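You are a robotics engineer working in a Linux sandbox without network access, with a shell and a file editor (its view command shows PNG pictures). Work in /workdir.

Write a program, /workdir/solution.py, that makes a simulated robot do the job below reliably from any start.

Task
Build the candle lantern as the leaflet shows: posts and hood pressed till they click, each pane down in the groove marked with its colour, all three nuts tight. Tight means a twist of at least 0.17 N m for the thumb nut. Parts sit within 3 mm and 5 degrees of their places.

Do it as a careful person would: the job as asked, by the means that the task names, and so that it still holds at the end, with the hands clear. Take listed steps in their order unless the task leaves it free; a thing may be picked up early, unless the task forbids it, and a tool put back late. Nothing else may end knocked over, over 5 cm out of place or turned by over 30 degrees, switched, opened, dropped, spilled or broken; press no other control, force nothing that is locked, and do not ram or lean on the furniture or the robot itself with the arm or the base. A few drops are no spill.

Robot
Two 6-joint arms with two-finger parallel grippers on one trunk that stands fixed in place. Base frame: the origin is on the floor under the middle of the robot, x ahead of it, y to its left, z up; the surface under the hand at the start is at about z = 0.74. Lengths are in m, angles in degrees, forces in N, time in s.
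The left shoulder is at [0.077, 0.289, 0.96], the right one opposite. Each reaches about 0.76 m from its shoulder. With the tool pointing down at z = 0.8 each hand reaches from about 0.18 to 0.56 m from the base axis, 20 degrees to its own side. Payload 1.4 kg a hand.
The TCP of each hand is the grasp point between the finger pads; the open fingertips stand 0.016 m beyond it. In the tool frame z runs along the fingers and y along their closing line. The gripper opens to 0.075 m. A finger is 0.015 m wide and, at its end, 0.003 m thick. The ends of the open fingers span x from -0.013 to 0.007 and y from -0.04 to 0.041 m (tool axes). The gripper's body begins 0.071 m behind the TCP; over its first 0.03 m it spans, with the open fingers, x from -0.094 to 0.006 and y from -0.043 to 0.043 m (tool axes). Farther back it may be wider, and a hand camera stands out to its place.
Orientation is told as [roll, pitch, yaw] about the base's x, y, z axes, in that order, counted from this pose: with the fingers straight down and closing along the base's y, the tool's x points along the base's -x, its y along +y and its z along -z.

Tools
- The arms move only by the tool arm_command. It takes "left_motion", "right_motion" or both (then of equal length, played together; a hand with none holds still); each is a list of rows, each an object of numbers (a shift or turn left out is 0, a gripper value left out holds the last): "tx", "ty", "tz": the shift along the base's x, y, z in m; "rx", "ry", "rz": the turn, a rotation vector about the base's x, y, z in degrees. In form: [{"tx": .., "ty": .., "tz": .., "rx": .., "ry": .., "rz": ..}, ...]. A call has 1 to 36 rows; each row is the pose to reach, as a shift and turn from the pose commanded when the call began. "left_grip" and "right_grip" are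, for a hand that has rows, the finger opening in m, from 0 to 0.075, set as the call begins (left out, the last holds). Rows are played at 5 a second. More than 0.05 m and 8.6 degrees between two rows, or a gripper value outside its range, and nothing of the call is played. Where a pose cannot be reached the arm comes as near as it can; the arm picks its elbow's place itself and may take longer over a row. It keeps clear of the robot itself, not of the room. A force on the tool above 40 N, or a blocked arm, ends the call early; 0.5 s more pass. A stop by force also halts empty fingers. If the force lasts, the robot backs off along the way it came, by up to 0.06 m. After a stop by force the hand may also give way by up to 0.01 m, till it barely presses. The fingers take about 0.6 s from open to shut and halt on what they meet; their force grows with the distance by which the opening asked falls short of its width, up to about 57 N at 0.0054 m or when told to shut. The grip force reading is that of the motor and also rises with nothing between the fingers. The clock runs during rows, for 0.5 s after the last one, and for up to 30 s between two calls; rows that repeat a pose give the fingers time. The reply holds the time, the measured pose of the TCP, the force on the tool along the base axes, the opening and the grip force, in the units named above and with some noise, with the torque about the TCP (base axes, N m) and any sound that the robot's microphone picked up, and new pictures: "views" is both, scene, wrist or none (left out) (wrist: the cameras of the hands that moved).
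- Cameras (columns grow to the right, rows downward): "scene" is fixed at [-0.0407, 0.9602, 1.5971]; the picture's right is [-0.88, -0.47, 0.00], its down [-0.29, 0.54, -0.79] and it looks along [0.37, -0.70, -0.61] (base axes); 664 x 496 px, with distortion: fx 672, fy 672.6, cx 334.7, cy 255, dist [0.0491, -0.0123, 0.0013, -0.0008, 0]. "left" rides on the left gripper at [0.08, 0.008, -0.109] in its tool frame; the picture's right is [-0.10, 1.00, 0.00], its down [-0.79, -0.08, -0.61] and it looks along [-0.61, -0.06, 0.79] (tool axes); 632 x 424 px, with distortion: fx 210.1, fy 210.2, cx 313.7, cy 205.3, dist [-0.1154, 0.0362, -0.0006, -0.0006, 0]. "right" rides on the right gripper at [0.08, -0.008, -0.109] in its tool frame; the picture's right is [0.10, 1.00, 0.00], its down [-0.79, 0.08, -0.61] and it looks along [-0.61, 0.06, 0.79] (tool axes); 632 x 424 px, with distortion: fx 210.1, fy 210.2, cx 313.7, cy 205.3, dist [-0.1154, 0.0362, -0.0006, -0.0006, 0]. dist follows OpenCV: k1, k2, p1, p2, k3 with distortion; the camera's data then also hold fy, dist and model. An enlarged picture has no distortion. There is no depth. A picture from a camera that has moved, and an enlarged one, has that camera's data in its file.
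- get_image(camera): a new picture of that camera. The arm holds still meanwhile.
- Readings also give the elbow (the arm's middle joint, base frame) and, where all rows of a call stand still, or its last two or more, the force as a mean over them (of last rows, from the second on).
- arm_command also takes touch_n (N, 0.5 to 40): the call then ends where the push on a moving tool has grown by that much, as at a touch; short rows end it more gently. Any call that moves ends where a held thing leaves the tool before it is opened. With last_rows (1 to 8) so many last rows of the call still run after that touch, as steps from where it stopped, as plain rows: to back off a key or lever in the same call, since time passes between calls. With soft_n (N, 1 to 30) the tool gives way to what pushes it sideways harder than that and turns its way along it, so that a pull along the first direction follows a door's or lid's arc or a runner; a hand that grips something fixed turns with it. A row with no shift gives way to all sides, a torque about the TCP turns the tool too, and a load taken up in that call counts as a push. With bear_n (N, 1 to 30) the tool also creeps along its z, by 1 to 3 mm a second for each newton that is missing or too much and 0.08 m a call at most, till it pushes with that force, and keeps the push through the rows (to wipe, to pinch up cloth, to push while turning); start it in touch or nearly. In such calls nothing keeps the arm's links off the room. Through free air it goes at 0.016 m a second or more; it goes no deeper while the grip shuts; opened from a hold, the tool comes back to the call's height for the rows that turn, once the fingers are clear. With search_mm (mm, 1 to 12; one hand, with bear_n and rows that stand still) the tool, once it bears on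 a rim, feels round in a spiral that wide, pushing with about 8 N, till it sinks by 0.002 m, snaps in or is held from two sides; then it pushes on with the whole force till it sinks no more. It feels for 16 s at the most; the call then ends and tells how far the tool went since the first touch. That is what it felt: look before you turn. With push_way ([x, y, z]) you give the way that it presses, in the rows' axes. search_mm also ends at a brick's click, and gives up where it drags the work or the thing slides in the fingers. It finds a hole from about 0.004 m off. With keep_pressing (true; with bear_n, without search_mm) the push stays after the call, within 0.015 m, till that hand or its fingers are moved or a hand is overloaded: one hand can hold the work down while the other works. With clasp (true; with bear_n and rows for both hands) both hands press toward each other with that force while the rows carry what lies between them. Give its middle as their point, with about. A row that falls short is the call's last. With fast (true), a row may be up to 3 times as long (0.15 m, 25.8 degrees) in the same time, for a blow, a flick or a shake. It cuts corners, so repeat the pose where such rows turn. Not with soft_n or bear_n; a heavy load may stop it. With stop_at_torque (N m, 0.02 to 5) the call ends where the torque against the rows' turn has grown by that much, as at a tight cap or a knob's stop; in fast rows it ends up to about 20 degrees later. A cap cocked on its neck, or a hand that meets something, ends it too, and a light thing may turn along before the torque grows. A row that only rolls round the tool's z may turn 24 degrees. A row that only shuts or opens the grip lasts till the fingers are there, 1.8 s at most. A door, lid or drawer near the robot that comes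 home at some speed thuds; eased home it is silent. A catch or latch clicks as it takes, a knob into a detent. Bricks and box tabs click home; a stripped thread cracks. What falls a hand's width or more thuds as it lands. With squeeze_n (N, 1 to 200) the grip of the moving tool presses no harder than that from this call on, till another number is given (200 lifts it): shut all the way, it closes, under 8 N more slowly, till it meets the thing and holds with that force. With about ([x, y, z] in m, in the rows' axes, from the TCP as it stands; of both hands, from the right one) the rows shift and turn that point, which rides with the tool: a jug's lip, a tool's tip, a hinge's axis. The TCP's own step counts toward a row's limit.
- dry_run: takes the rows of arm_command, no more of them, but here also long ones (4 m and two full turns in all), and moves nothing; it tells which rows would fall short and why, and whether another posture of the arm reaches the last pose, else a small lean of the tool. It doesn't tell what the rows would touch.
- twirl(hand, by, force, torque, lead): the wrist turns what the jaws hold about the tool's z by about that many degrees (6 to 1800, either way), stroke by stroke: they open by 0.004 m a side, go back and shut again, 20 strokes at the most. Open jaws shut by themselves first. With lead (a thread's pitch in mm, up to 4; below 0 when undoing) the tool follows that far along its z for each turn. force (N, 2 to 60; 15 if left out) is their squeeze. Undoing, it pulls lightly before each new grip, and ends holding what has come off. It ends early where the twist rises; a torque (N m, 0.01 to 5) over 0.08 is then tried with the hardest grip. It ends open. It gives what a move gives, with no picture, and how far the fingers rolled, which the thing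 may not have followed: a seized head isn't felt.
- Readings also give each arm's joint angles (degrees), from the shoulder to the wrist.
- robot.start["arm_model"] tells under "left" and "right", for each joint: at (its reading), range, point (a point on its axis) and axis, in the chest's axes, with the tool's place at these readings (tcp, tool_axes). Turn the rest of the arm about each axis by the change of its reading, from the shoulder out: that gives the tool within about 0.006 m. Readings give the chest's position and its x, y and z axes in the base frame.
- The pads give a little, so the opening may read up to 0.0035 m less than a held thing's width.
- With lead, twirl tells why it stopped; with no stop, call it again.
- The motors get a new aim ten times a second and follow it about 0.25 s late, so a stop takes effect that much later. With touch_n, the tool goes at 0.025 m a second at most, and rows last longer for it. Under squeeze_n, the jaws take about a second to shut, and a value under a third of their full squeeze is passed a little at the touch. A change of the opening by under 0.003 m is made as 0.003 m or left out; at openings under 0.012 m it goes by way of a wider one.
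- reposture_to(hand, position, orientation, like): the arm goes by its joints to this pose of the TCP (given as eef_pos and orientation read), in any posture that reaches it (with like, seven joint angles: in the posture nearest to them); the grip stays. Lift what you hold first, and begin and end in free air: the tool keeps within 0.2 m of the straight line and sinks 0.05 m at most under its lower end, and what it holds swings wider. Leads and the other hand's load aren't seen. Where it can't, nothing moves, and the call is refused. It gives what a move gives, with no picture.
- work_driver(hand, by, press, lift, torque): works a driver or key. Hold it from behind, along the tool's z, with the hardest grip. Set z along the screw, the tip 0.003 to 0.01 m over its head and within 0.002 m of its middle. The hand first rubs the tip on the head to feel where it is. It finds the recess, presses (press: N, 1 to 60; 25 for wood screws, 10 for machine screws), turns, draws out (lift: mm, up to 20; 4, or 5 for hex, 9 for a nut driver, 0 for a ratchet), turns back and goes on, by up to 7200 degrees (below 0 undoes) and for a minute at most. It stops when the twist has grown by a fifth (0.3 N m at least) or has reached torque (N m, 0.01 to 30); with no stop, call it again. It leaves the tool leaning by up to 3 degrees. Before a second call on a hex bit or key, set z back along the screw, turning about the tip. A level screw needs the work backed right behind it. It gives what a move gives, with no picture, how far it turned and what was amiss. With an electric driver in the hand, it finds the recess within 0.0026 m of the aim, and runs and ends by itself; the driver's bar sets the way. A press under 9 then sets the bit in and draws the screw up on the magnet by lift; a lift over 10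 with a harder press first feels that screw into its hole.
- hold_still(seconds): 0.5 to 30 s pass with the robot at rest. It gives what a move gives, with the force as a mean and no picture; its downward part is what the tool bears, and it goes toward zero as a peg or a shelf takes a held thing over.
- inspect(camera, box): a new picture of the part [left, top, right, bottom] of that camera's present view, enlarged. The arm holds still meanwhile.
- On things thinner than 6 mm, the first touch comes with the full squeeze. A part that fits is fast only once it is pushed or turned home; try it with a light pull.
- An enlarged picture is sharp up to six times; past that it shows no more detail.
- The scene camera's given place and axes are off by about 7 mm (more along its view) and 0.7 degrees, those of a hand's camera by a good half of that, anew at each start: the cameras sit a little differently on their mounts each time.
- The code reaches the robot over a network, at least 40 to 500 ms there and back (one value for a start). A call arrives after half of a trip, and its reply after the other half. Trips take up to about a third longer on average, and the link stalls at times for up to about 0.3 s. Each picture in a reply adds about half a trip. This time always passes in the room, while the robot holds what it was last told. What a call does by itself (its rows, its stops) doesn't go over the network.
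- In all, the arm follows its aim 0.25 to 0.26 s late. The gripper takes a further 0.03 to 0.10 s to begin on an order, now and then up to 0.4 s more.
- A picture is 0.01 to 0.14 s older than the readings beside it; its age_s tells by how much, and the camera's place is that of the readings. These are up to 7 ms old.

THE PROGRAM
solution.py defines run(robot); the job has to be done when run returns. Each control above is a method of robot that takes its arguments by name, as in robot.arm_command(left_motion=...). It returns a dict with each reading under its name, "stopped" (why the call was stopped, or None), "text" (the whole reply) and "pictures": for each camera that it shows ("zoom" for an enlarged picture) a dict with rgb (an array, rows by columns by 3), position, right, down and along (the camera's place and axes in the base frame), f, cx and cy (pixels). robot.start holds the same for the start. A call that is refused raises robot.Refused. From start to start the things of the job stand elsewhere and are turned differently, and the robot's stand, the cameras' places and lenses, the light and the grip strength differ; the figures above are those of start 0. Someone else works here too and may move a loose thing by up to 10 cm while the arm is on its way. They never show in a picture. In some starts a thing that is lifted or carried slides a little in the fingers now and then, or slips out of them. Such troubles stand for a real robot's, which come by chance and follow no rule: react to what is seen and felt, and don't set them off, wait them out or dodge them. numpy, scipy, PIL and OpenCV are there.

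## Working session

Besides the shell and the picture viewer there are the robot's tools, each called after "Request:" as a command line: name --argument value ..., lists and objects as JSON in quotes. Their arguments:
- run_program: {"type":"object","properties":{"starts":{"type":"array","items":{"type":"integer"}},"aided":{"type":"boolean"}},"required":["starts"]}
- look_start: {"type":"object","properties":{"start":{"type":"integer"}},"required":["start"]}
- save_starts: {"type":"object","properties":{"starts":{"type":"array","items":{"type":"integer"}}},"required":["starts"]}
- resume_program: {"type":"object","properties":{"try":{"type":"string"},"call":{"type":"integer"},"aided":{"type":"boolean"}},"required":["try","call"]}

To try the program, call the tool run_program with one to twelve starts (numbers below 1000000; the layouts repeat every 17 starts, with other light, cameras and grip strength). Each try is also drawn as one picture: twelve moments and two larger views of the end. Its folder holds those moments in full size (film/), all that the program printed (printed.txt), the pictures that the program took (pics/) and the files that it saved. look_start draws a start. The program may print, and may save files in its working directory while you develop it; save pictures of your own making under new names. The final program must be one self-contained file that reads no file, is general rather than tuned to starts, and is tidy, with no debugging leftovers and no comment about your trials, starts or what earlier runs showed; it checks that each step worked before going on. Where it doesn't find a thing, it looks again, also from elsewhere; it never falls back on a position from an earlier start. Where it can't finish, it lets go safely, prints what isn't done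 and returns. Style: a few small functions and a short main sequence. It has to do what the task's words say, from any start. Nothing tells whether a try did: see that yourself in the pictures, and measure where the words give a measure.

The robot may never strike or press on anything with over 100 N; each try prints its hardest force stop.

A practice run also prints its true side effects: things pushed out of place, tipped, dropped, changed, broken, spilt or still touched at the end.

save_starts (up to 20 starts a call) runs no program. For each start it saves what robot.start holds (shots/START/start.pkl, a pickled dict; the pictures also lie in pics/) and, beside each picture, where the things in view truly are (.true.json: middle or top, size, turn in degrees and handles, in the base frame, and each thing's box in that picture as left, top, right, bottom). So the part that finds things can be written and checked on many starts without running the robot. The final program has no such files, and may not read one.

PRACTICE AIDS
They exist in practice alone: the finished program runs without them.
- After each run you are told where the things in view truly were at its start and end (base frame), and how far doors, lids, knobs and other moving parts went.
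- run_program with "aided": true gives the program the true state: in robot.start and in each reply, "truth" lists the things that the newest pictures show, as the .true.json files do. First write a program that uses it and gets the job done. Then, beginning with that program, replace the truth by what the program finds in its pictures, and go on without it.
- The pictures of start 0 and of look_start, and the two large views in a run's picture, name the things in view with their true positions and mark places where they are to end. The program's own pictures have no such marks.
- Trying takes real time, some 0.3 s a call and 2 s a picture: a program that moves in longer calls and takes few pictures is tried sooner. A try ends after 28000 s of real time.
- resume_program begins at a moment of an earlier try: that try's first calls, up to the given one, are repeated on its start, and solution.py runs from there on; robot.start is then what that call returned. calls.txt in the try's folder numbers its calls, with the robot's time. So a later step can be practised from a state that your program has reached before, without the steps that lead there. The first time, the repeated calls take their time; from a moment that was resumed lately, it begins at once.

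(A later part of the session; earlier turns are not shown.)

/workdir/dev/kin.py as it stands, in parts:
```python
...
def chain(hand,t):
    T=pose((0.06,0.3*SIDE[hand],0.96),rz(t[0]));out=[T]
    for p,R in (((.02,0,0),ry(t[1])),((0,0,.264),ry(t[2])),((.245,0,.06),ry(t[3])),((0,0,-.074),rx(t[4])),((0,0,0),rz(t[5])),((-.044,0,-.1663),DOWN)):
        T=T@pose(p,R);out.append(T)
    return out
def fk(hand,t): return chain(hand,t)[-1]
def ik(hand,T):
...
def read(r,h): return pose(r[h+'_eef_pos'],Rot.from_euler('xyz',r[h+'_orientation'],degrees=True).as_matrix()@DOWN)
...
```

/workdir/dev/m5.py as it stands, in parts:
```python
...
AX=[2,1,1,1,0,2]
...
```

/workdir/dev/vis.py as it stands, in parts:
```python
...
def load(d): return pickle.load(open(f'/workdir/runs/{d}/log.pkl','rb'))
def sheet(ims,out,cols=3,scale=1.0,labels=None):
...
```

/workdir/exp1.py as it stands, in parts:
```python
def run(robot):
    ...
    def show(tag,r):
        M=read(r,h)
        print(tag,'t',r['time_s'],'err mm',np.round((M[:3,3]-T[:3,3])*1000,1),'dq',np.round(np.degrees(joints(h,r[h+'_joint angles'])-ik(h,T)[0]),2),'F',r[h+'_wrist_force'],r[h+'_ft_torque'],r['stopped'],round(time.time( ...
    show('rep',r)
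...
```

```bash
cd /workdir; cat dev/see.py; cat dev/vis.py; cat dev/m3.py dev/m4.py
```

```text
from kin import *
import cv2
MM=.001
GAMMA=[2.0]
def unit(v): return v/np.linalg.norm(v,axis=-1,keepdims=True)
def apply(T,P): return P@T[:3,:3].T+T[:3,3]
def nudge(T,d): return T@pose(d[:3],rot(d[3:]))
def gap(A,B):
    D=inv(A)@B;return np.r_[D[:3,3],rotvec(D[:3,:3])]
def carry(T):
    "matrix taking a small move told in frame b to frame a, T = pose of b in a"
    R=T[:3,:3];A=np.zeros((6,6));A[:3,:3]=A[3:,3:]=R;A[:3,3:]=np.cross(np.eye(3),T[:3,3])@R;return A

class Shape:
    def __init__(s,edges=None,tubes=(),solids=()):
        s.edges=np.zeros((0,3,3)) if edges is None else edges;s.tubes=list(tubes);s.solids=list(solids)
    def __add__(s,o): return Shape(np.r_[s.edges,o.edges],s.tubes+o.tubes,s.solids+o.solids)
    def at(s,T):
        E=s.edges@T[:3,:3].T;E[:,0]+=T[:3,3]
        return Shape(E,[(apply(T,e),r) for e,r in s.tubes],[F@inv(T) for F in s.solids])
    def around(s,angles): return sum((s.at(pose(R=rz(np.radians(a)))) for a in angles),Shape())
    def bulk(s): return Shape(solids=s.solids)
    def outline(s,eye,hiders=()):
        P,D,N=s.edges[:,0],s.edges[:,1],s.edges[:,2]
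        keep=((eye-P)*N).sum(1)>=0;P,D=[P[keep]],[D[keep]]
        for (a,b),r in s.tubes:
            u=unit(b-a);v=eye-a;v-=u*(v@u);c=min(r/np.linalg.norm(v),1);v=unit(v)
            A=spaced(a,b,.003)
            for side in (1,-1):
                P.append(A+r*(c*v+side*np.sqrt(1-c*c)*np.cross(u,v)));D.append(np.tile(u,(len(A),1)))
        P,D=np.concatenate(P),np.concatenate(D)
        keep=~hidden(P,eye,[*s.solids,*hiders])
        return P[keep],D[keep]
def hidden(P,eye,solids):
    out=np.zeros(len(P),bool)
    for F in solids:
        a=P@F[:,:3].T+F[:,3];b=F[:,:3]@eye+F[:,3]
        t=a/np.where(a==b,1e-12,a-b)
        enter=np.where(b<a,t,0).max(1,initial=0);leave=np.where(b>=a,t,1).min(1,initial=1)
        out|=np.maximum(enter,0)<np.minimum(leave,1)
    return out
def spaced(a,b,step):
    n=max(2,round(np.linalg.norm(b-a)/step));return a+(b-a)*((np.arange(n)+.5)/n)[:,None]
def lines(pairs,step=.003,facing=(0,0,0)):
    E=[[p,unit(np.subtract(b,a)),facing] for a,b in pairs for p in spaced(np.array(a,float),np.array(b,float),step)]
    return Shape(np.array(E,float))
def loop(P,step=.003,facing=(0,0,0)): return lines(zip(P,np.roll(P,-1,0)),step,facing)
def ngon(n,r,z,turn=0):
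    a=np.arange(n)*2*np.pi/n+turn;return np.c_[r*np.cos(a),r*np.sin(a),np.full(n,z)]
def rect(x,y,z): return np.array([(x,y,z),(-x,y,z),(-x,-y,z),(x,-y,z)],float)
def ring(r,z,lean=None,step=.002):
    P=ngon(max(12,round(2*np.pi*r/step)),r,z);out=P*(1,1,0)/r
    return Shape(np.stack([P,np.cross((0,0,1),out),0*P if lean is None else (0,0,1)+lean*out],1))
def solid(P,shrink=.0003):
    from scipy.spatial import ConvexHull
    F=np.unique(ConvexHull(P).equations.round(7),axis=0);F[:,3]+=shrink;return Shape(solids=[F])
def prism(A,B,step=.003): return loop(A,step)+loop(B,step)+lines(zip(A,B),step)+solid(np.r_[A,B])
def tube(r,z0,z1): return Shape(tubes=[(np.array([(0,0,z0),(0,0,z1)],float),r)])+solid(np.r_[ngon(16,r,z0),ngon(16,r,z1)],.0002)
def drum(r,z0,z1): return tube(r,z0,z1)+ring(r,z0)+ring(r,z1)

class Picture:
    def __init__(s,pic):
        s.rgb,s.f,s.c=pic['rgb'],pic['f'],np.array([pic['cx'],pic['cy']])
        s.light=cv2.GaussianBlur((s.rgb.astype('f4')/255)**GAMMA[0],(0,0),.8);s.img=255*s.light**(1/GAMMA[0]);s.maps={}
    def project(s,X): return X[...,:2]/np.maximum(X[...,2:],.01)*s.f+s.c
    def inside(s,uv,m=3): return (uv>m).all(-1)&(uv<np.array(s.rgb.shape[1::-1])-1-m).all(-1)
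    def sample(s,img,uv,mode=cv2.INTER_LINEAR):
        return cv2.remap(img,uv.astype('f4'),None,mode,borderMode=cv2.BORDER_REPLICATE)
    def sight(s,shape,T,hiders=()):
        P,D=shape.outline(inv(T)[:3,3],hiders);X=apply(T,P);uv=s.project(X)
        t=s.project(X+1e-4*D@T[:3,:3].T)-uv;L=np.linalg.norm(t,axis=1)
        keep=s.inside(uv)&(X[:,2]>.02)&(L>.15e-4*s.f/X[:,2])
        P,X,uv,n=P[keep],X[keep],uv[keep],(t/(L[:,None]+1e-12))[keep][:,::-1]*(1,-1)
        G=np.zeros((len(P),2,3));G[:,0,0]=G[:,1,1]=1;G[:,:,2]=-X[:,:2]/X[:,2:]
        G=G*(s.f/X[:,2])[:,None,None]@T[:3,:3]
        return P,uv,n,np.concatenate([G,np.cross(P[:,None],G)],2)
    def edge_maps(s,blur):
        if blur not in s.maps:
            k=max(1,int(blur/2));img=cv2.resize(s.img,None,fx=1/min(k,2),fy=1/min(k,2),interpolation=cv2.INTER_AREA)
            gx,gy=(cv2.Sobel(img,-1,*d,scale=1/8) for d in ((1,0),(0,1)))
            xx,yy,xy=(gx*gx).sum(2),(gy*gy).sum(2),(gx*gy).sum(2)
            power=(xx+yy)/(img.mean(2)+30)**2;angle=np.arctan2(2*xy,xx-yy);strength=power/(power+.08**2)
            out=[]
            for b in range(8):
                m=(strength*np.exp(6*(np.cos(angle-b*np.pi/4)-1))).astype('f4');q=blur/min(k,2)
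                m=cv2.GaussianBlur(cv2.GaussianBlur(m,(0,0),1)**2,(0,0),q)
                out.append(np.sqrt(m*q))
            s.maps[blur]=np.array(out),min(k,2)
        return s.maps[blur]
    def search(s,shape,T,L,hiders=(),tries=1500):
        rng=np.random.default_rng(0);P,uv,n,J=s.sight(shape,T,hiders)
        if len(P)<12: return T
        pick=rng.permutation(len(P))[:250];P,n,J=P[pick],n[pick],J[pick]
        bins=np.round(np.arctan2(n[:,1],n[:,0])*8/np.pi).astype(int)%8
        reach=np.sqrt(((J@L)**2).sum((1,2)).mean())
        best=np.zeros((1,L.shape[1]));spread=np.eye(L.shape[1])*1.2
        U,S,Vt=np.linalg.svd((J@L).reshape(-1,L.shape[1])/np.sqrt(len(P)),full_matrices=False)
        for blur in (12,6,3,1.5):
            if blur>max(reach/2,1.5): continue
            maps,k=s.edge_maps(blur)
            for _ in range(2):
                Z=np.r_[best,best[rng.integers(len(best),size=tries)]+rng.normal(size=(tries,L.shape[1]))@spread]
                d=Z@L.T;X=(P@Rot.from_rotvec(d[:,3:]).as_matrix().transpose(0,2,1)+d[:,None,:3])
                u=np.round((s.project(apply(T,X))+.5)/k-.5).astype(int)
                ok=(u>=0).all(-1)&(u<maps.shape[:0:-1]).all(-1);u[~ok]=0
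                score=(maps[bins,u[...,1],u[...,0]]*ok).mean(1)
                score=score/score.max()-.004*(Z**2).sum(1)
                best=Z[np.argsort(-score)[:30]];spread=np.minimum(.7*blur/S,.5)[:,None]*Vt
        return nudge(T,L@best[0])
    def crossings(s,uv,n,reach):
        k=np.arange(-reach-2,reach+2.1,.5);t=n[:,::-1]*(1,-1)
        prof=sum(s.sample(s.light,uv[:,None]+k[:,None]*n[:,None]+a*t[:,None]) for a in (-1.5,0,1.5))/3
        g=np.linalg.norm(prof[:,2:]-prof[:,:-2],axis=2);m=prof[:,1:-1].mean(2)+1e-4;level=GAMMA[0]*m*(1+30/255/m**(1/GAMMA[0]))
        a,b,c=g[:,:-2],g[:,1:-1],g[:,2:]
        at=k[2:-2]+.25*(a-c)/np.minimum(a-2*b+c,-1e-6)
        q=(b/level[:,1:-1])**2
        return np.where((b>a)&(b>=c),at,0),np.where((b>a)&(b>=c),q/(q+.08**2),0)
    def measure(s,shape,T,width,hiders=()):
        P,uv,n,J=s.sight(shape,T,hiders)
        if not len(P): return np.zeros((0,6)),np.zeros(0),np.zeros(0)
        at,q=s.crossings(uv,n,int(2.5*width)+1)
        w=q**2*np.exp(-.5*(at/width)**2);j=w.argmax(1);i=np.arange(len(P))
        return np.einsum('nk,nkj->nj',n,J),at[i,j],w[i,j]
    def fit(s,shape,T0,L,hiders=(),search=True):
        T=s.search(shape,T0,L,hiders) if search else T0
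        z=np.linalg.lstsq(L,gap(T0,T),rcond=None)[0]
        for width in (3,2,1.5,1,1,1):
            J,r,w=s.measure(shape,T,width,hiders);A=J@L;W=w/(1.5*width)**2
            H=A.T*W@A+np.eye(len(z));z=z+np.linalg.solve(H,A.T*W@r-z);T=nudge(T0,L@z)
        return T,L@np.linalg.inv(H)@L.T,(w.mean() if len(w) else 0),len(w)
def draw(p,shape,T,hiders=(),scale=1,im=None,col=(0,255,0)):
    if im is None: im=cv2.resize(p.rgb,None,fx=scale,fy=scale,interpolation=cv2.INTER_CUBIC)
    P,uv,n,J=p.sight(shape,T,hiders);w=p.measure(shape,T,1,hiders)[2]
    for u,k in zip(uv,w): cv2.circle(im,tuple(np.round(((u+.5)*scale-.5)*16).astype(int)),12,col if k>.3 else (255,0,0),-1,cv2.LINE_AA,4)
    return im
import pickle,numpy as np,cv2
def load(d): return pickle.load(open(f'/workdir/runs/{d}/log.pkl','rb'))
def sheet(ims,out,cols=3,scale=1.0,labels=None):
    ims=[cv2.resize(i,None,fx=scale,fy=scale,interpolation=cv2.INTER_AREA if scale<1 else cv2.INTER_CUBIC) for i in ims]
    h=max(i.shape[0] for i in ims);w=max(i.shape[1] for i in ims)
    S=np.zeros((h*((len(ims)+cols-1)//cols),w*cols,3),np.uint8)
    for k,i in enumerate(ims):
        i=i.copy()
        if labels: cv2.putText(i,str(labels[k]),(4,14),0,.45,(255,255,0),1)
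        S[k//cols*h:k//cols*h+i.shape[0],k%cols*w:k%cols*w+i.shape[1]]=i
    cv2.imwrite('/workdir/tmp/'+out,S[...,::-1])
from bundle import *
def base(R,H,Z0,rr,ma,mw,mh,rad,top,rec,rec2,c1,hr,hr2,c2,ga,gl,gw,c3,tr,th):
    s=prism(ngon(6,R,Z0),ngon(6,R,H))+ring(rec,H)+ring(rec2,H-c1,-1)
    s.solids=solid(np.r_[ngon(6,R,0),ngon(6,R,H-.002)]).solids
    s+=loop(rect(mh,mw,H+.0001)+(ma,0,0),.002).around(range(30,360,60))
    s+=(loop(rect(gw,gl,H)+(ga,0,0),.004)+loop(rect(gw-c3,gl-c3,H-c3)+(ga,0,0),.004)).around(range(30,360,60))
    s+=(ring(hr,H)+ring(hr2,H-c2,-1)).at(pose((rr,0,0))).around((60,180,300))
    s+=(tube(rad,H,top-.001)+ring(tr,top,step=.001)+ring(rad,th,step=.001)).at(pose((rr,0,0))).around((0,120,240))
    return s

if __name__=='__main__':
 import sys,see
 F=pickle.load(open('/workdir/tmp/basefits.pkl','rb'))
 for gam in (1.6,2.2,3):
  see.GAMMA[0]=gam
  for d in ('004_start2','004_start10'):
    par=dict(R=.092,H=.016,Z0=0,rr=.074,ma=.074,mw=.015,mh=.004,rad=.003,top=.149,rec=.0275,rec2=.0263,c1=.0015,hr=.0062,hr2=.0047,c2=.0015,ga=.0641,gl=.0286,gw=.0041,c3=.002,tr=.0023,th=.137)
    D=load(d);V=[]
    for r in F[d]:
        if r['e']['tag']=='base': V.append(dict(p=Picture(D['log'][r['k']]['pic']),T=r['T']@pose((0,0,-.002))))
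    print(gam,d)
    par=bundle(base,par,[k for k in par if k not in('rr','H')],V[::3],4,quiet=True)
from bundle import *
from m3 import base
par=dict(R=.0917,H=.016,Z0=0,rr=.074,ma=.07375,mw=.015,mh=.004,rad=.00287,top=.1487,rec=.0275,rec2=.0264,c1=.0019,hr=.00615,hr2=.0048,c2=.0016,ga=.0641,gl=.02865,gw=.00415,c3=.002,tr=.0024,th=.135)
S=base(**par)
if __name__=='__main__':
  F=pickle.load(open('/workdir/tmp/basefits.pkl','rb'))
  for d in F:
    D=load(d)
    for r in F[d]:
        p=Picture(D['log'][r['k']]['pic']);T=r['T']@pose((0,0,-.002))
        for _ in range(2): T,r['cov'],r['q'],r['n']=p.fit(S,T,np.diag([.005]*3+[.03]*3),search=False)
        r['T']=T
  pickle.dump(F,open('/workdir/tmp/basefits2.pkl','wb'))
```

View /workdir/start0/pics/000_scene.png

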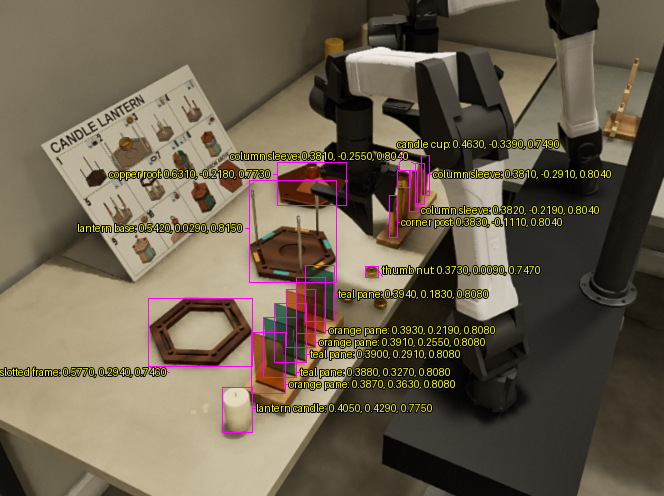

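Request:
run_program --starts '[3,4]' --aided true

```text
start 3: the program ran to its end; ended at 132 s after 58 calls; force stops 0; side effects: none; picture: runs/008_start3/film.png
truly, at the start (base frame, m): lantern base middle [0.575, 0.091, 0.815], turned -177.0 degrees; column sleeve middle [0.469, -0.15, 0.804], turned -98.0 degrees; column sleeve middle [0.464, -0.186, 0.804], turned -98.0 degrees; column sleeve middle [0.459, -0.221, 0.804], turned -98.0 degrees; candle cup middle [0.531, -0.392, 0.749], turned -41.0 degrees; lantern candle middle [0.645, 0.518, 0.775], turned 116.0 degrees; slotted frame middle [0.672, 0.326, 0.746], turned -90.0 degrees; orange pane middle [0.464, 0.428, 0.808], turned 3.0 degrees; teal pane middle [0.466, 0.392, 0.808], turned 3.0 degrees; orange pane middle [0.471, 0.284, 0.808], turned 3.0 degrees; teal pane middle [0.467, 0.356, 0.808], turned 3.0 degrees; orange pane middle [0.469, 0.32, 0.808], turned 3.0 degrees; teal pane middle [0.473, 0.248, 0.808], turned 3.0 degrees; copper roof middle [0.626, -0.154, 0.773], turned -88.0 degrees; corner post middle [0.484, -0.043, 0.804], turned -98.0 degrees; thumb nut middle [0.542, 0.296, 0.747], turned 177.0 degrees
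truly, at the end (base frame, m): lantern base middle [0.575, 0.091, 0.815], turned -177.0 degrees; column sleeve middle [0.469, -0.15, 0.804], turned -98.0 degrees; column sleeve middle [0.464, -0.186, 0.804], turned -98.0 degrees; column sleeve middle [0.459, -0.221, 0.804], turned -98.0 degrees; candle cup middle [0.531, -0.392, 0.749], turned -41.0 degrees; lantern candle middle [0.645, 0.518, 0.775], turned 116.0 degrees; slotted frame middle [0.672, 0.326, 0.746], turned -90.0 degrees; orange pane middle [0.464, 0.428, 0.808], turned 3.0 degrees; teal pane middle [0.466, 0.392, 0.808], turned 3.0 degrees; orange pane middle [0.471, 0.284, 0.808], turned 3.0 degrees; teal pane middle [0.467, 0.356, 0.808], turned 3.0 degrees; orange pane middle [0.469, 0.32, 0.808], turned 3.0 degrees; teal pane middle [0.473, 0.248, 0.808], turned 3.0 degrees; copper roof middle [0.626, -0.154, 0.773], turned -88.0 degrees; corner post middle [0.484, -0.043, 0.804], turned -98.0 degrees; thumb nut middle [0.542, 0.296, 0.747], turned 177.0 degrees

start 4: the program ran to its end; ended at 212 s after 207 calls; force stops 0; side effects: none; picture: runs/008_start4/film.png
truly, at the start (base frame, m): lantern base middle [0.537, 0.027, 0.815], turned 2.0 degrees; column sleeve middle [0.473, -0.206, 0.804], turned -92.0 degrees; column sleeve middle [0.471, -0.242, 0.804], turned -92.0 degrees; column sleeve middle [0.47, -0.278, 0.804], turned -92.0 degrees; candle cup middle [0.672, -0.369, 0.749], turned 82.0 degrees; lantern candle middle [0.775, 0.399, 0.775], turned 145.0 degrees; slotted frame middle [0.613, 0.287, 0.746], turned -59.0 degrees; orange pane middle [0.44, 0.37, 0.808], turned -7.0 degrees; teal pane middle [0.436, 0.334, 0.808], turned -7.0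 degrees; orange pane middle [0.423, 0.227, 0.808], turned -7.0 degrees; teal pane middle [0.431, 0.298, 0.808], turned -7.0 degrees; orange pane middle [0.427, 0.263, 0.808], turned -7.0 degrees; teal pane middle [0.419, 0.191, 0.808], turned -7.0 degrees; copper roof middle [0.656, -0.195, 0.773], turned -59.0 degrees; corner post middle [0.476, -0.098, 0.804], turned -92.0 degrees; thumb nut middle [0.395, -0.038, 0.747], turned -92.0 degrees
truly, at the end (base frame, m): lantern base middle [0.537, 0.027, 0.815], turned 2.0 degrees; column sleeve middle [0.473, -0.206, 0.804], turned -92.0 degrees; column sleeve middle [0.471, -0.242, 0.804], turned -92.0 degrees; column sleeve middle [0.47, -0.278, 0.804], turned -92.0 degrees; candle cup middle [0.672, -0.369, 0.749], turned 82.0 degrees; lantern candle middle [0.775, 0.399, 0.775], turned 145.0 degrees; slotted frame middle [0.613, 0.287, 0.746], turned -59.0 degrees; orange pane middle [0.44, 0.37, 0.808], turned -7.0 degrees; teal pane middle [0.436, 0.334, 0.808], turned -7.0 degrees; orange pane middle [0.423, 0.227, 0.808], turned -7.0 degrees; teal pane middle [0.431, 0.298, 0.808], turned -7.0 degrees; orange pane middle [0.427, 0.263, 0.808], turned -7.0 degrees; teal pane middle [0.419, 0.191, 0.808], turned -7.0 degrees; copper roof middle [0.656, -0.195, 0.773], turned -59.0 degrees; corner post middle [0.476, -0.098, 0.804], turned -92.0 degrees; thumb nut middle [0.395, -0.038, 0.747], turned -92.0 degrees
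```

```bash
cd /workdir/dev; python3 -c "
from vis import *
D=load('008_start3')
ims=[e['pic']['rgb'] for e in D['log'] if e['tag']=='grip']
print(len(ims))
sheet(ims,'a.png',2,1.0)
"
cat m5.py; cat bundle.py
```

```text
6
from see import *
import pickle
from scipy.optimize import least_squares
F=pickle.load(open('/workdir/tmp/basefits2.pkl','rb'))
AX=[2,1,1,1,0,2]
def torques(h,t):
    C=chain(h,t)
    pts=[(1.47,apply(C[1],np.array([0,0,.13]))),(.98,apply(C[2],np.array([.12,0,.055]))),(.47,apply(C[3],np.array([0,0,-.055]))),(.4,apply(C[4],np.array([0,0,0.]))),(.65,apply(C[5],np.array([0,0,-.08])))]
    return np.array([sum(np.cross(p-C[j][:3,3],(0,0,-9.81*m))@C[j][:3,AX[j]] for i,(m,p) in enumerate(pts) if i+1>=j) for j in range(6)])
def prep(r):
    e=r['e'];h=e['cam'];Tr=read(e['r'],h);t=joints(h,e['r'][h+'_joint angles'])
    t2=ik(h,Tr)[0]
    r['t']=t2;r['M']=inv(fk(h,t2))@r['C'];r['tau']=torques(h,t2);r['dq']=ik(h,e['cmd'][h])[0]-t2
    r['W']=np.linalg.cholesky(np.linalg.inv(r['cov']+np.diag([.0003]*3+[.0015]*3)**2)).T
def model(x,r,h,use):
    t=r['t']+x[0:6]+x[6:12]*r['tau']+x[12:18]*np.tanh(r['tau']/.05)+x[18:24]*np.clip(r['dq']/.004,-1,1)
    C=nudge(pose(),x[33:39])@fk(h,t)@nudge(r['M'],x[24:30]);B=nudge(r['B'],np.r_[x[30:32],0,0,0,x[32]])
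    return gap(r['T'],inv(C)@B)
if __name__=='__main__':
 for name,sd in (('offsets',[.05]*6+[0]*18+[.004]*3+[.007]*3+[.0004,.0004,.006]+[0]*6),
  ('sag',[.05]*6+[0,.01,.01,.03,.03,.03]+[0]*12+[.004]*3+[.007]*3+[.0004,.0004,.006]+[0]*6),
  ('sag+play',[.05]*6+[0,.01,.01,.03,.03,.03]+[0,0,0,.01,.01,.01]+[.01]*6+[.004]*3+[.007]*3+[.0004,.0004,.006]+[0]*6),
  ('+root',[.05]*6+[0,.01,.01,.03,.03,.03]+[0,0,0,.01,.01,.01]+[.01]*6+[.004]*3+[.007]*3+[.0004,.0004,.006]+[.005]*3+[.01]*3)):
  sd=np.array(sd);print(name)
  for d in F:
   for h in SIDE:
    R=[r for r in F[d] if r['e']['cam']==h]
    for r in R: prep(r)
    f=lambda z:np.concatenate([r['W']@model(z*sd,r,h,0) for r in R]+[z])
    z=least_squares(f,np.zeros(len(sd)),max_nfev=6).x;x=z*sd
    E=np.array([model(x,r,h,0) for r in R]);o=lambda v:np.round(np.degrees(v),2)
    print(d[4:],h[0],'rms',np.round(E[:,:3].std(0)*1000,2),o(E[:,3:].std(0)),'off',o(x[:6]),*(['sag',o(x[7:12])] if sd[7] else []),*(['play',o(x[15:18]),o(x[18:24])] if sd[18] else ['mount',np.round(x[24:27]*1000,1),o(x[27:30])]))
from vis import *
from see import *
def bundle(fn,par,free,views,iters=4,width=1.2,L0=None,quiet=False):
    "views: list of dict(p=Picture,T=pose,hiders=..., L=optional)"
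    par=dict(par)
    for it in range(iters):
        S=fn(**par);Sd=[fn(**{**par,k:par[k]+1e-8}) for k in free]
        H=np.eye(len(free))/.005**2;b=np.zeros(len(free));qs=[];keep=[]
        for v in views:
            p=v['p'];hid=v.get('hiders',());L=v.get('L',np.diag([.005]*3+[.03]*3))
            v['T'],_,q,_=p.fit(S,v['T'],L,hid,search=False);qs.append(q)
            P,uv,n,_=p.sight(S,v['T'],hid);J,r,w=p.measure(S,v['T'],width*(2 if it<iters//2 else 1),hid)
            K=[]
            for s in Sd:
                u2=p.sight(s,v['T'],hid)[1]
                K.append(((u2-uv)*n).sum(1)/1e-8 if len(u2)==len(uv) else np.zeros(len(uv)))
            K=np.array(K).T;K[np.abs(K)>1e5]=0;J=J@L
            A=np.linalg.inv(J.T*w@J+np.eye(L.shape[1]));C=K.T*w@J
            H+=K.T*w@K-C@A@C.T;b+=K.T*w@r-C@A@(J.T*w@r)
        d=np.linalg.solve(H,b)
        for k,x in zip(free,d): par[k]+=x
        if not quiet or it==iters-1: print(it,round(np.mean(qs),3),{k:round(float(par[k])*1000,2) for k in free})
    print('sd',dict(zip(free,np.round(np.sqrt(np.diag(np.linalg.inv(H)))*1000,2).tolist())))
    return par
```

View /workdir/tmp/a.png

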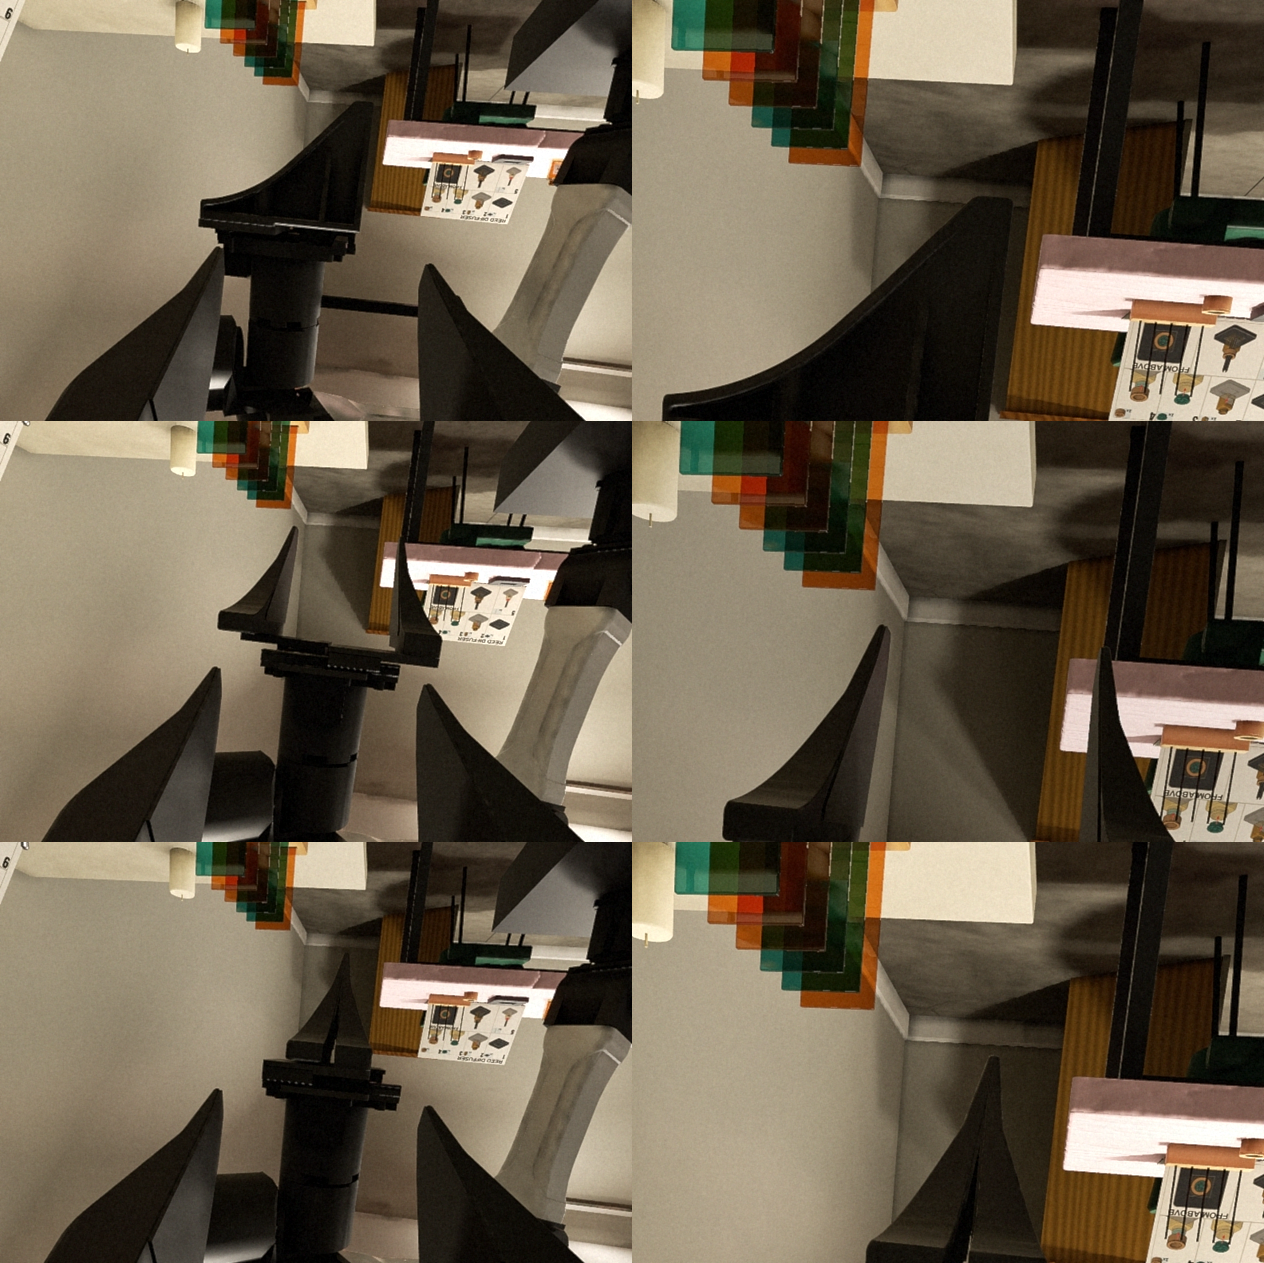

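```bash
cd /workdir/dev; cat > m8.py <<'E'
from vis import *
from see import *
import matplotlib; matplotlib.use('Agg'); import matplotlib.pyplot as plt
from m4 import S
for d in ('008_start3','008_start4'):
    D=load(d);h='left'
    for name in 'abcd':
        E=[e for e in D['log'] if e['tag']=='dither'+name]
        dq=np.array([ik(h,read(e['r'],h))[0]-e['want'] for e in E]);dp=np.array([read(e['r'],h)[:3,3]-fk(h,e['want'])[:3,3] for e in E])
        print(d,name,'mean',np.degrees(dq.mean(0)).round(2),'sd',np.degrees(dq.std(0)).round(2),'pos sd',(dp.std(0)*1000).round(2))
E=[e for e in D['log'] if e['tag']=='ramp']
q=np.degrees([ik(h,read(e['r'],h))[0] for e in E]);c=np.degrees([ik(h,e['cmd'][h])[0] for e in E])
fig,ax=plt.subplots(2,3,figsize=(14,7))
for j in range(6):
    a=ax.flat[j];a.plot(c[:,j]-c[0,j],'k');a.plot(q[:,j]-c[0,j],'r.-');a.set_title(f'j{j+1}')
plt.tight_layout();plt.savefig('/workdir/tmp/a.png',dpi=80)
# stiffness
from m5 import AX
def jac(h,t):
    C=chain(h,t);p=C[-1][:3,3]
    return np.array([np.r_[np.cross(C[j][:3,AX[j]],p-C[j][:3,3]),C[j][:3,AX[j]]] for j in range(6)]).T
X=[];Y=[]
for e in D['log']:
    r=e['r'];t=ik(h,read(r,h))[0];X.append(ik(h,e['cmd'][h])[0]-t);Y.append(jac(h,t).T@np.r_[r[h+'_wrist_force'],r[h+'_ft_torque']])
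X=np.array(X);Y=np.array(Y)
for j in range(6):
    p=np.polyfit(X[:,j],Y[:,j],1);print(j,p,np.std(Y[:,j]-np.polyval(p,X[:,j])),np.std(Y[:,j]))
E
python3 m8.py
```

```text
Traceback (most recent call last):
  File "/workdir/dev/m8.py", line 3, in <module>
    import matplotlib; matplotlib.use('Agg'); import matplotlib.pyplot as plt
    ^^^^^^^^^^^^^^^^^
ModuleNotFoundError: No module named 'matplotlib'
```

View /workdir/tmp/a.png

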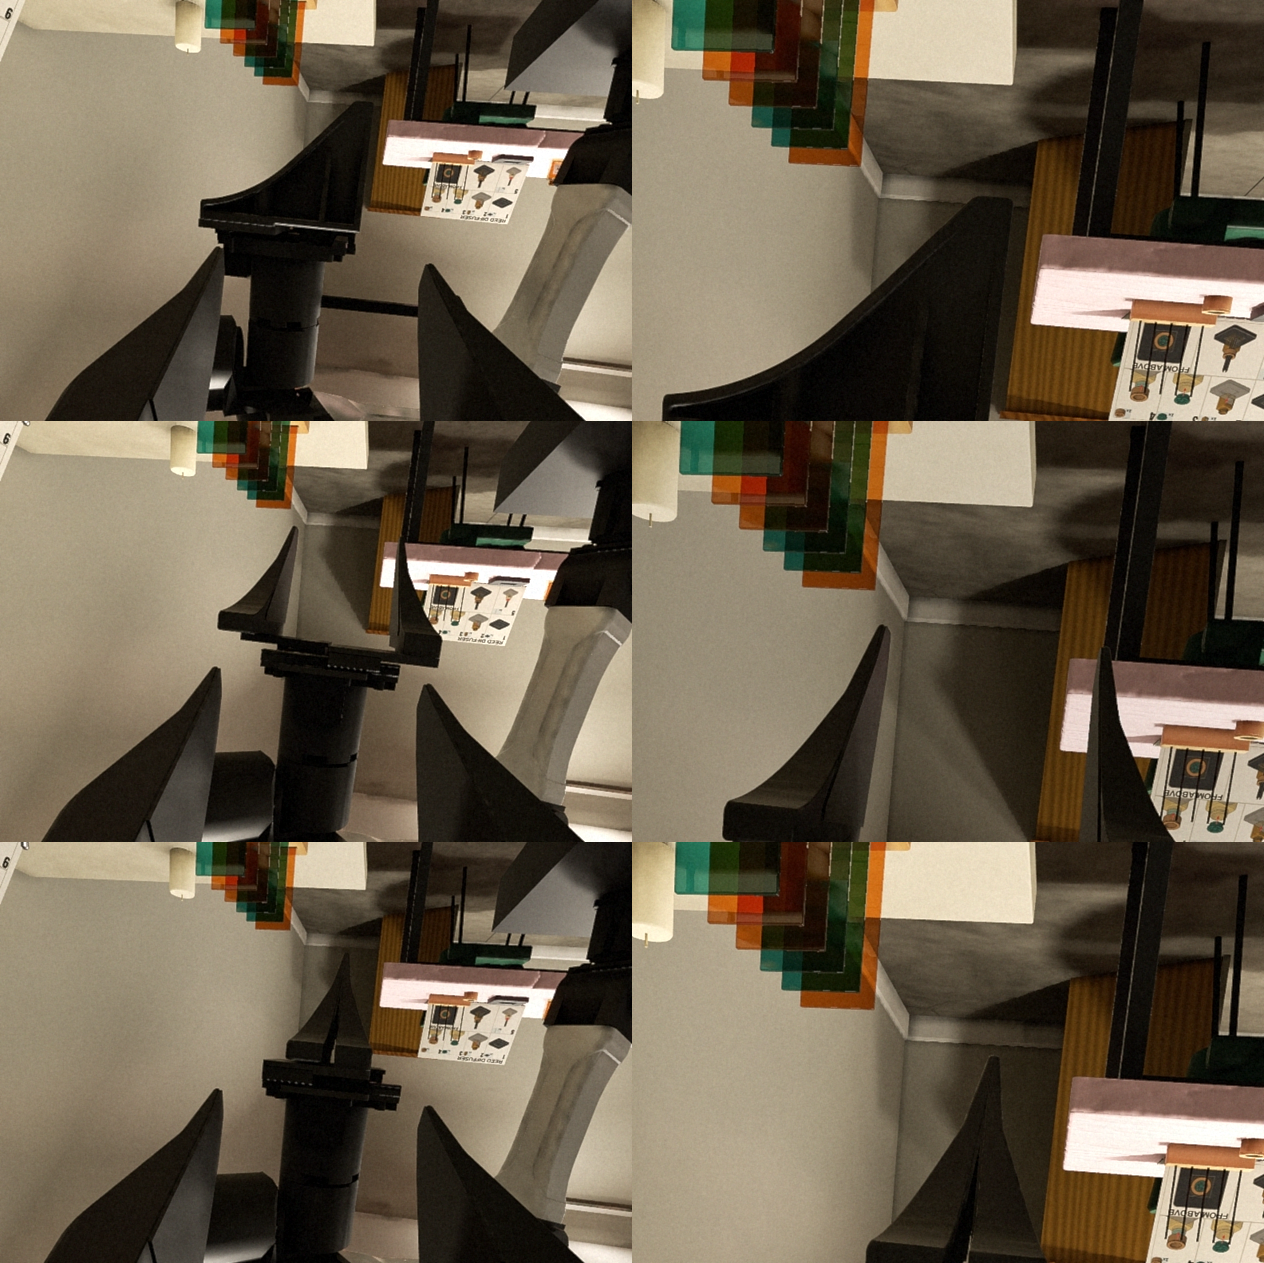

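```bash
cd /workdir/dev; cat >> vis.py <<'E'
def plot(panels,out='a.png',cols=3,w=400,h=260,titles=None):
    ims=[]
    for k,curves in enumerate(panels):
        im=np.full((h,w,3),255,np.uint8);curves=[np.c_[np.arange(len(c)),c] if np.ndim(c)==1 else np.array(c) for c in curves]
        A=np.concatenate(curves);lo,hi=A.min(0),A.max(0)+1e-9
        for c,col in zip(curves,[(0,0,0),(255,0,0),(0,0,255),(0,160,0),(200,0,200),(0,180,180)]*5):
            P=((c-lo)/(hi-lo)*(w-20,-(h-40))+(10,h-10)).round().astype('i4')
            cv2.polylines(im,[P],False,col,1,cv2.LINE_AA)
            if len(P)<200:
                for p in P: cv2.circle(im,tuple(int(v) for v in p),1,col,-1)
        cv2.putText(im,f"{titles[k] if titles else k} x[{lo[0]:.3g},{hi[0]:.3g}] y[{lo[1]:.3g},{hi[1]:.3g}]",(4,14),0,.45,(0,0,0),1);ims.append(im)
    sheet(ims,out,cols)
E
python3 - <<'E'
s=open('m8.py').read()
s=s.replace("import matplotlib; matplotlib.use('Agg'); import matplotlib.pyplot as plt\n","")
a=s.index("fig,ax");b=s.index("# stiffness")
s=s[:a]+"plot([[c[:,j]-c[0,j],q[:,j]-c[0,j]] for j in range(6)])\n"+s[b:]
open('m8.py','w').write(s)
E
python3 m8.py
```

```text
008_start3 a mean [ 0.03  0.06  0.15 -0.07  0.04  0.01] sd [0.08 0.23 0.14 0.11 0.13 0.07] pos sd [0.86 0.72 1.74]
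008_start3 b mean [0.02 0.13 0.11 0.02 0.05 0.04] sd [0.07 0.15 0.2  0.13 0.07 0.07] pos sd [0.83 0.54 0.42]
008_start3 c mean [ 0.01  0.18  0.16 -0.01  0.04  0.  ] sd [0.06 0.14 0.22 0.24 0.1  0.1 ] pos sd [0.91 0.55 1.09]
008_start3 d mean [ 0.09 -0.12  0.05 -0.16 -0.04  0.02] sd [0.11 0.15 0.2  0.27 0.12 0.07] pos sd [0.74 0.59 1.19]
008_start4 a mean [ 0.07  0.24  0.1   0.07 -0.07  0.08] sd [0.09 0.23 0.17 0.14 0.1  0.08] pos sd [0.73 0.81 1.77]
008_start4 b mean [ 0.07  0.02  0.19  0.02 -0.04  0.01] sd [0.07 0.09 0.18 0.15 0.08 0.09] pos sd [0.99 0.62 1.05]
008_start4 c mean [ 0.04  0.08  0.11  0.19 -0.06  0.  ] sd [0.05 0.14 0.13 0.12 0.08 0.11] pos sd [0.59 0.37 0.92]
008_start4 d mean [ 0.07  0.   -0.26  0.16  0.04  0.07] sd [0.11 0.11 0.18 0.3  0.11 0.08] pos sd [0.81 0.69 0.45]
0 [-33.2331  -0.0444] 0.20454476761952148 0.230527841350971
1 [20.8974  0.0634] 0.37829546686328774 0.41628718563642947
2 [-135.4112   -0.3316] 0.7242140476992416 0.9569171592667842
3 [-68.7324   0.0333] 0.49394259362791326 0.6909611040294941
4 [-9.6089  0.0025] 0.07928822700262929 0.09162817897293767
5 [-0.3232 -0.0007] 0.03291456615205918 0.032943747744000225
```

View /workdir/tmp/a.png

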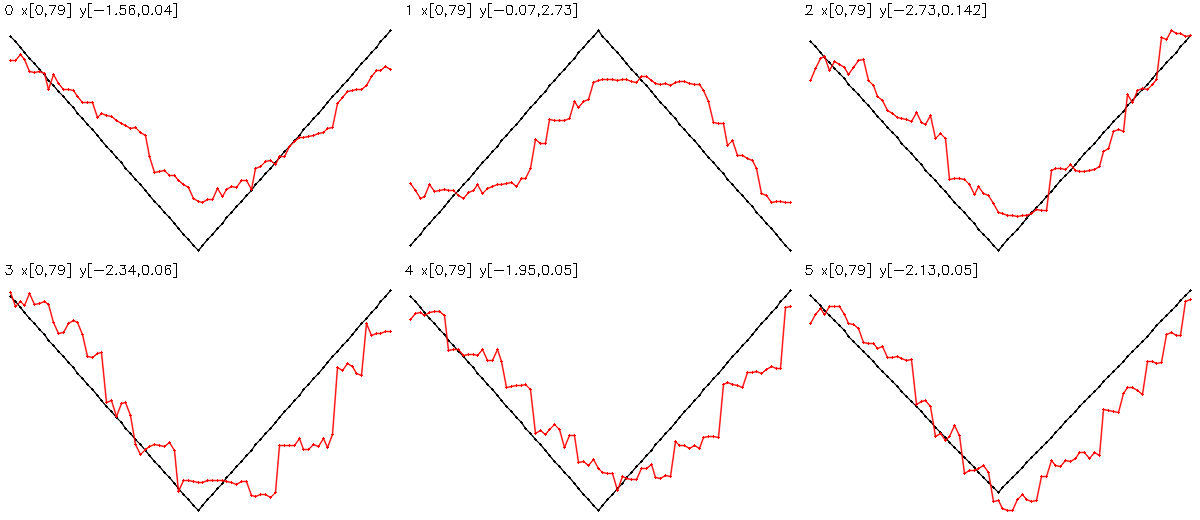

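```bash
cd /workdir/dev; python3 -c "
from vis import *
D=load('006_start2')
for k,e in enumerate(D['log']): print(k,e['tag'],e['cam'],np.round(e.get('at',0),3),end=' | ')
L=D['log']
ims=[e['pic']['rgb'][::-1,::-1] for e in L if e['tag'] in('cup','candle','nut','hood') and e['cam']!='scene']
print(len(ims))
sheet(ims,'a.png',4,.55)
"
```

```text
0 cup scene [ 0.723 -0.319  0.749] | 1 cup right [ 0.723 -0.319  0.749] | 2 cup right [ 0.723 -0.319  0.749] | 3 cup right [ 0.723 -0.319  0.749] | 4 cup right [ 0.723 -0.319  0.749] | 5 cup right [ 0.723 -0.319  0.749] | 6 cup right [ 0.723 -0.319  0.749] | 7 candle scene [0.393 0.285 0.775] | 8 candle left [0.393 0.285 0.775] | 9 candle left [0.393 0.285 0.775] | 10 candle left [0.393 0.285 0.775] | 11 candle left [0.393 0.285 0.775] | 12 candle left [0.393 0.285 0.775] | 13 candle left [0.393 0.285 0.775] | 14 roof scene [ 0.652 -0.146  0.773] | 15 roof right [ 0.652 -0.146  0.773] | 16 roof right [ 0.652 -0.146  0.773] | 17 roof right [ 0.652 -0.146  0.773] | 18 roof right [ 0.652 -0.146  0.773] | 19 roof right [ 0.652 -0.146  0.773] | 20 roof right [ 0.652 -0.146  0.773] | 21 frame scene [0.692 0.284 0.746] | 22 frame left [0.692 0.284 0.746] | 23 frame left [0.692 0.284 0.746] | 24 frame left [0.692 0.284 0.746] | 25 frame left [0.692 0.284 0.746] | 26 frame left [0.692 0.284 0.746] | 27 frame left [0.692 0.284 0.746] | 28 nut scene [0.425 0.087 0.747] | 29 nut left [0.425 0.087 0.747] | 30 nut left [0.425 0.087 0.747] | 31 nut left [0.425 0.087 0.747] | 32 nut left [0.425 0.087 0.747] | 33 nut left [0.425 0.087 0.747] | 34 nut left [0.425 0.087 0.747] | 35 hood scene [ 0.628 -0.38   0.765] | 36 hood right [ 0.628 -0.38   0.765] | 37 hood right [ 0.628 -0.38   0.765] | 38 hood right [ 0.628 -0.38   0.765] | 39 hood right [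 0.628 -0.38   0.765] | 40 hood right [ 0.628 -0.38   0.765] | 41 hood right [ 0.628 -0.38   0.765] | 42 posts scene [ 0.473 -0.19   0.8  ] | 43 posts right [ 0.473 -0.19   0.8  ] | 44 posts right [ 0.473 -0.19   0.8  ] | 45 posts right [ 0.473 -0.19   0.8  ] | 46 posts right [ 0.473 -0.19   0.8  ] | 47 posts right [ 0.473 -0.19   0.8  ] | 48 posts right [ 0.473 -0.19   0.8  ] | 49 panes scene [0.483 0.306 0.8  ] | 50 panes left [0.483 0.306 0.8  ] | 51 panes left [0.483 0.306 0.8  ] | 52 panes left [0.483 0.306 0.8  ] | 53 panes left [0.483 0.306 0.8  ] | 54 panes left [0.483 0.306 0.8  ] | 55 panes left [0.483 0.306 0.8  ] | 56 fingers left 0 | 57 fingers left 0 | 58 fingers left 0 | 59 fingers left 0 | 60 fingers left 0 | 61 fingers right 0 | 62 fingers right 0 | 63 fingers right 0 | 64 fingers right 0 | 65 fingers right 0 | 24
```

View /workdir/tmp/a.png

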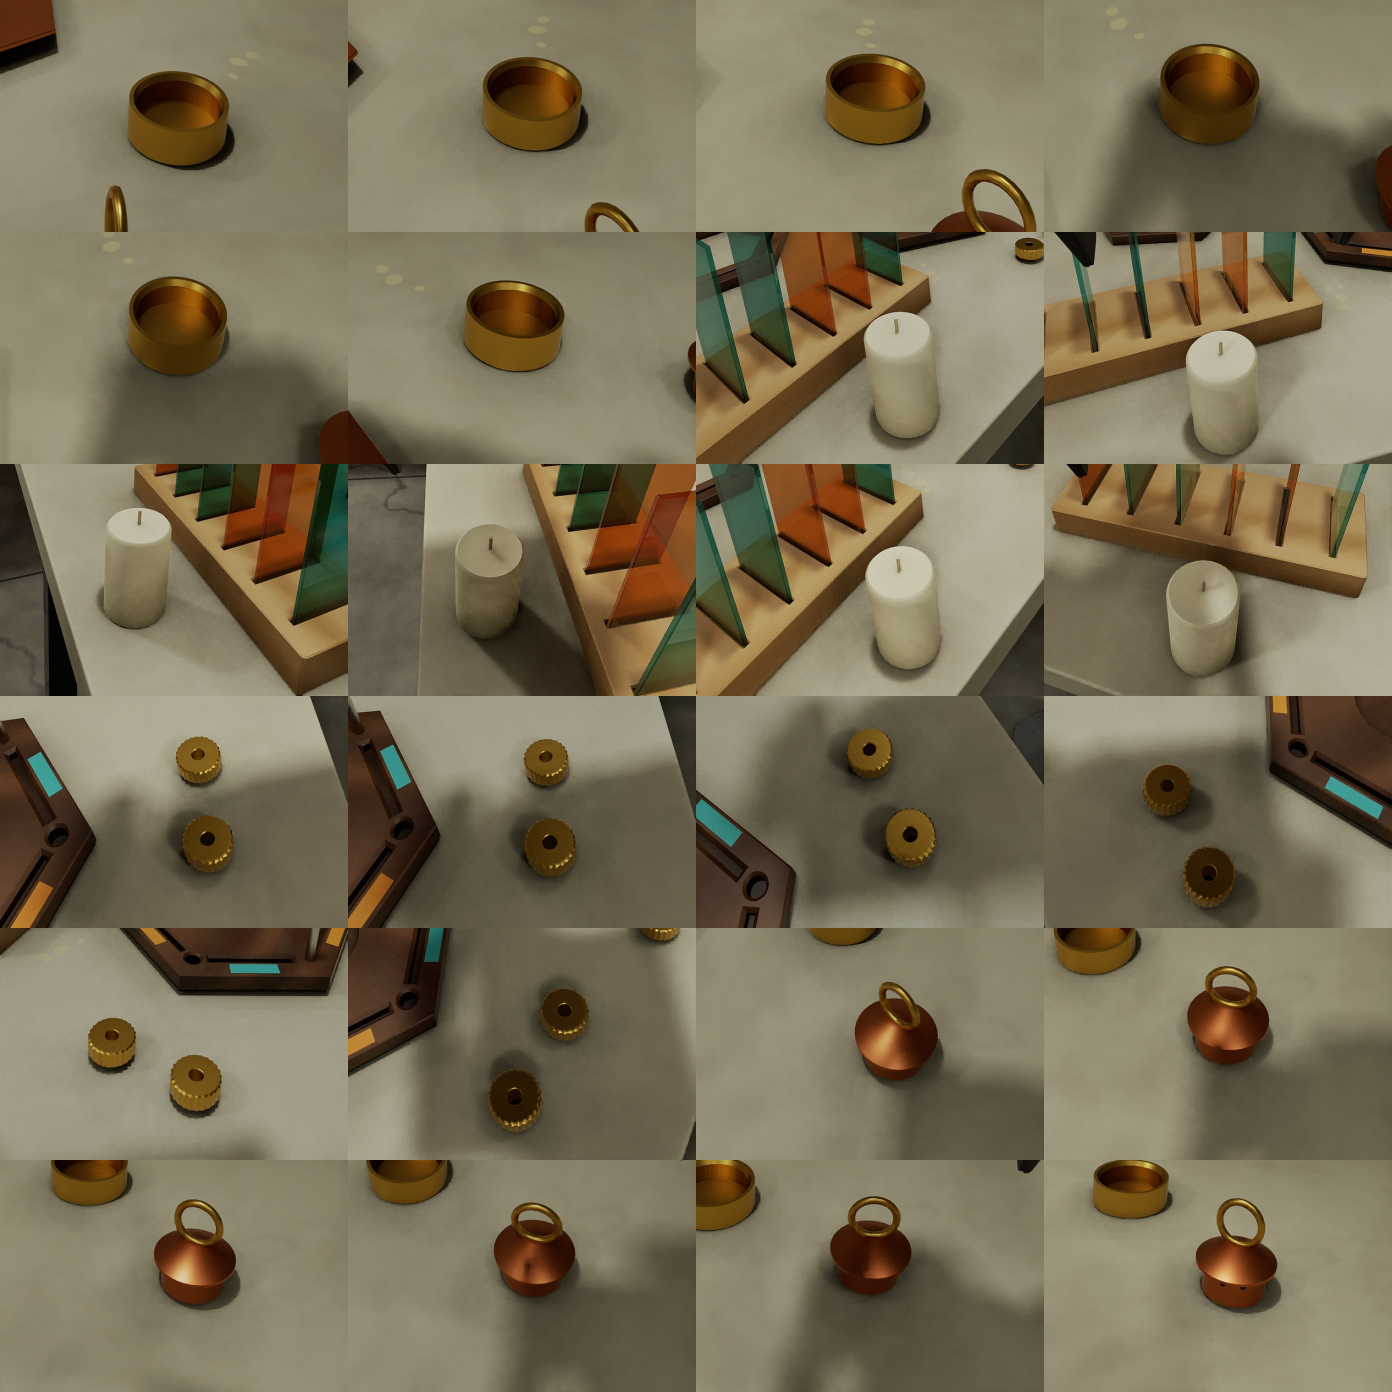

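```bash
cd /workdir/dev; python3 -c "
from vis import *
D=load('006_start2')
L=D['log']
ks=[15,17,20,22,25,43,45,48,50]
sheet([L[k]['pic']['rgb'][::-1,::-1] for k in ks],'a.png',3,.85,ks)
"
```

```text
(no output)
```

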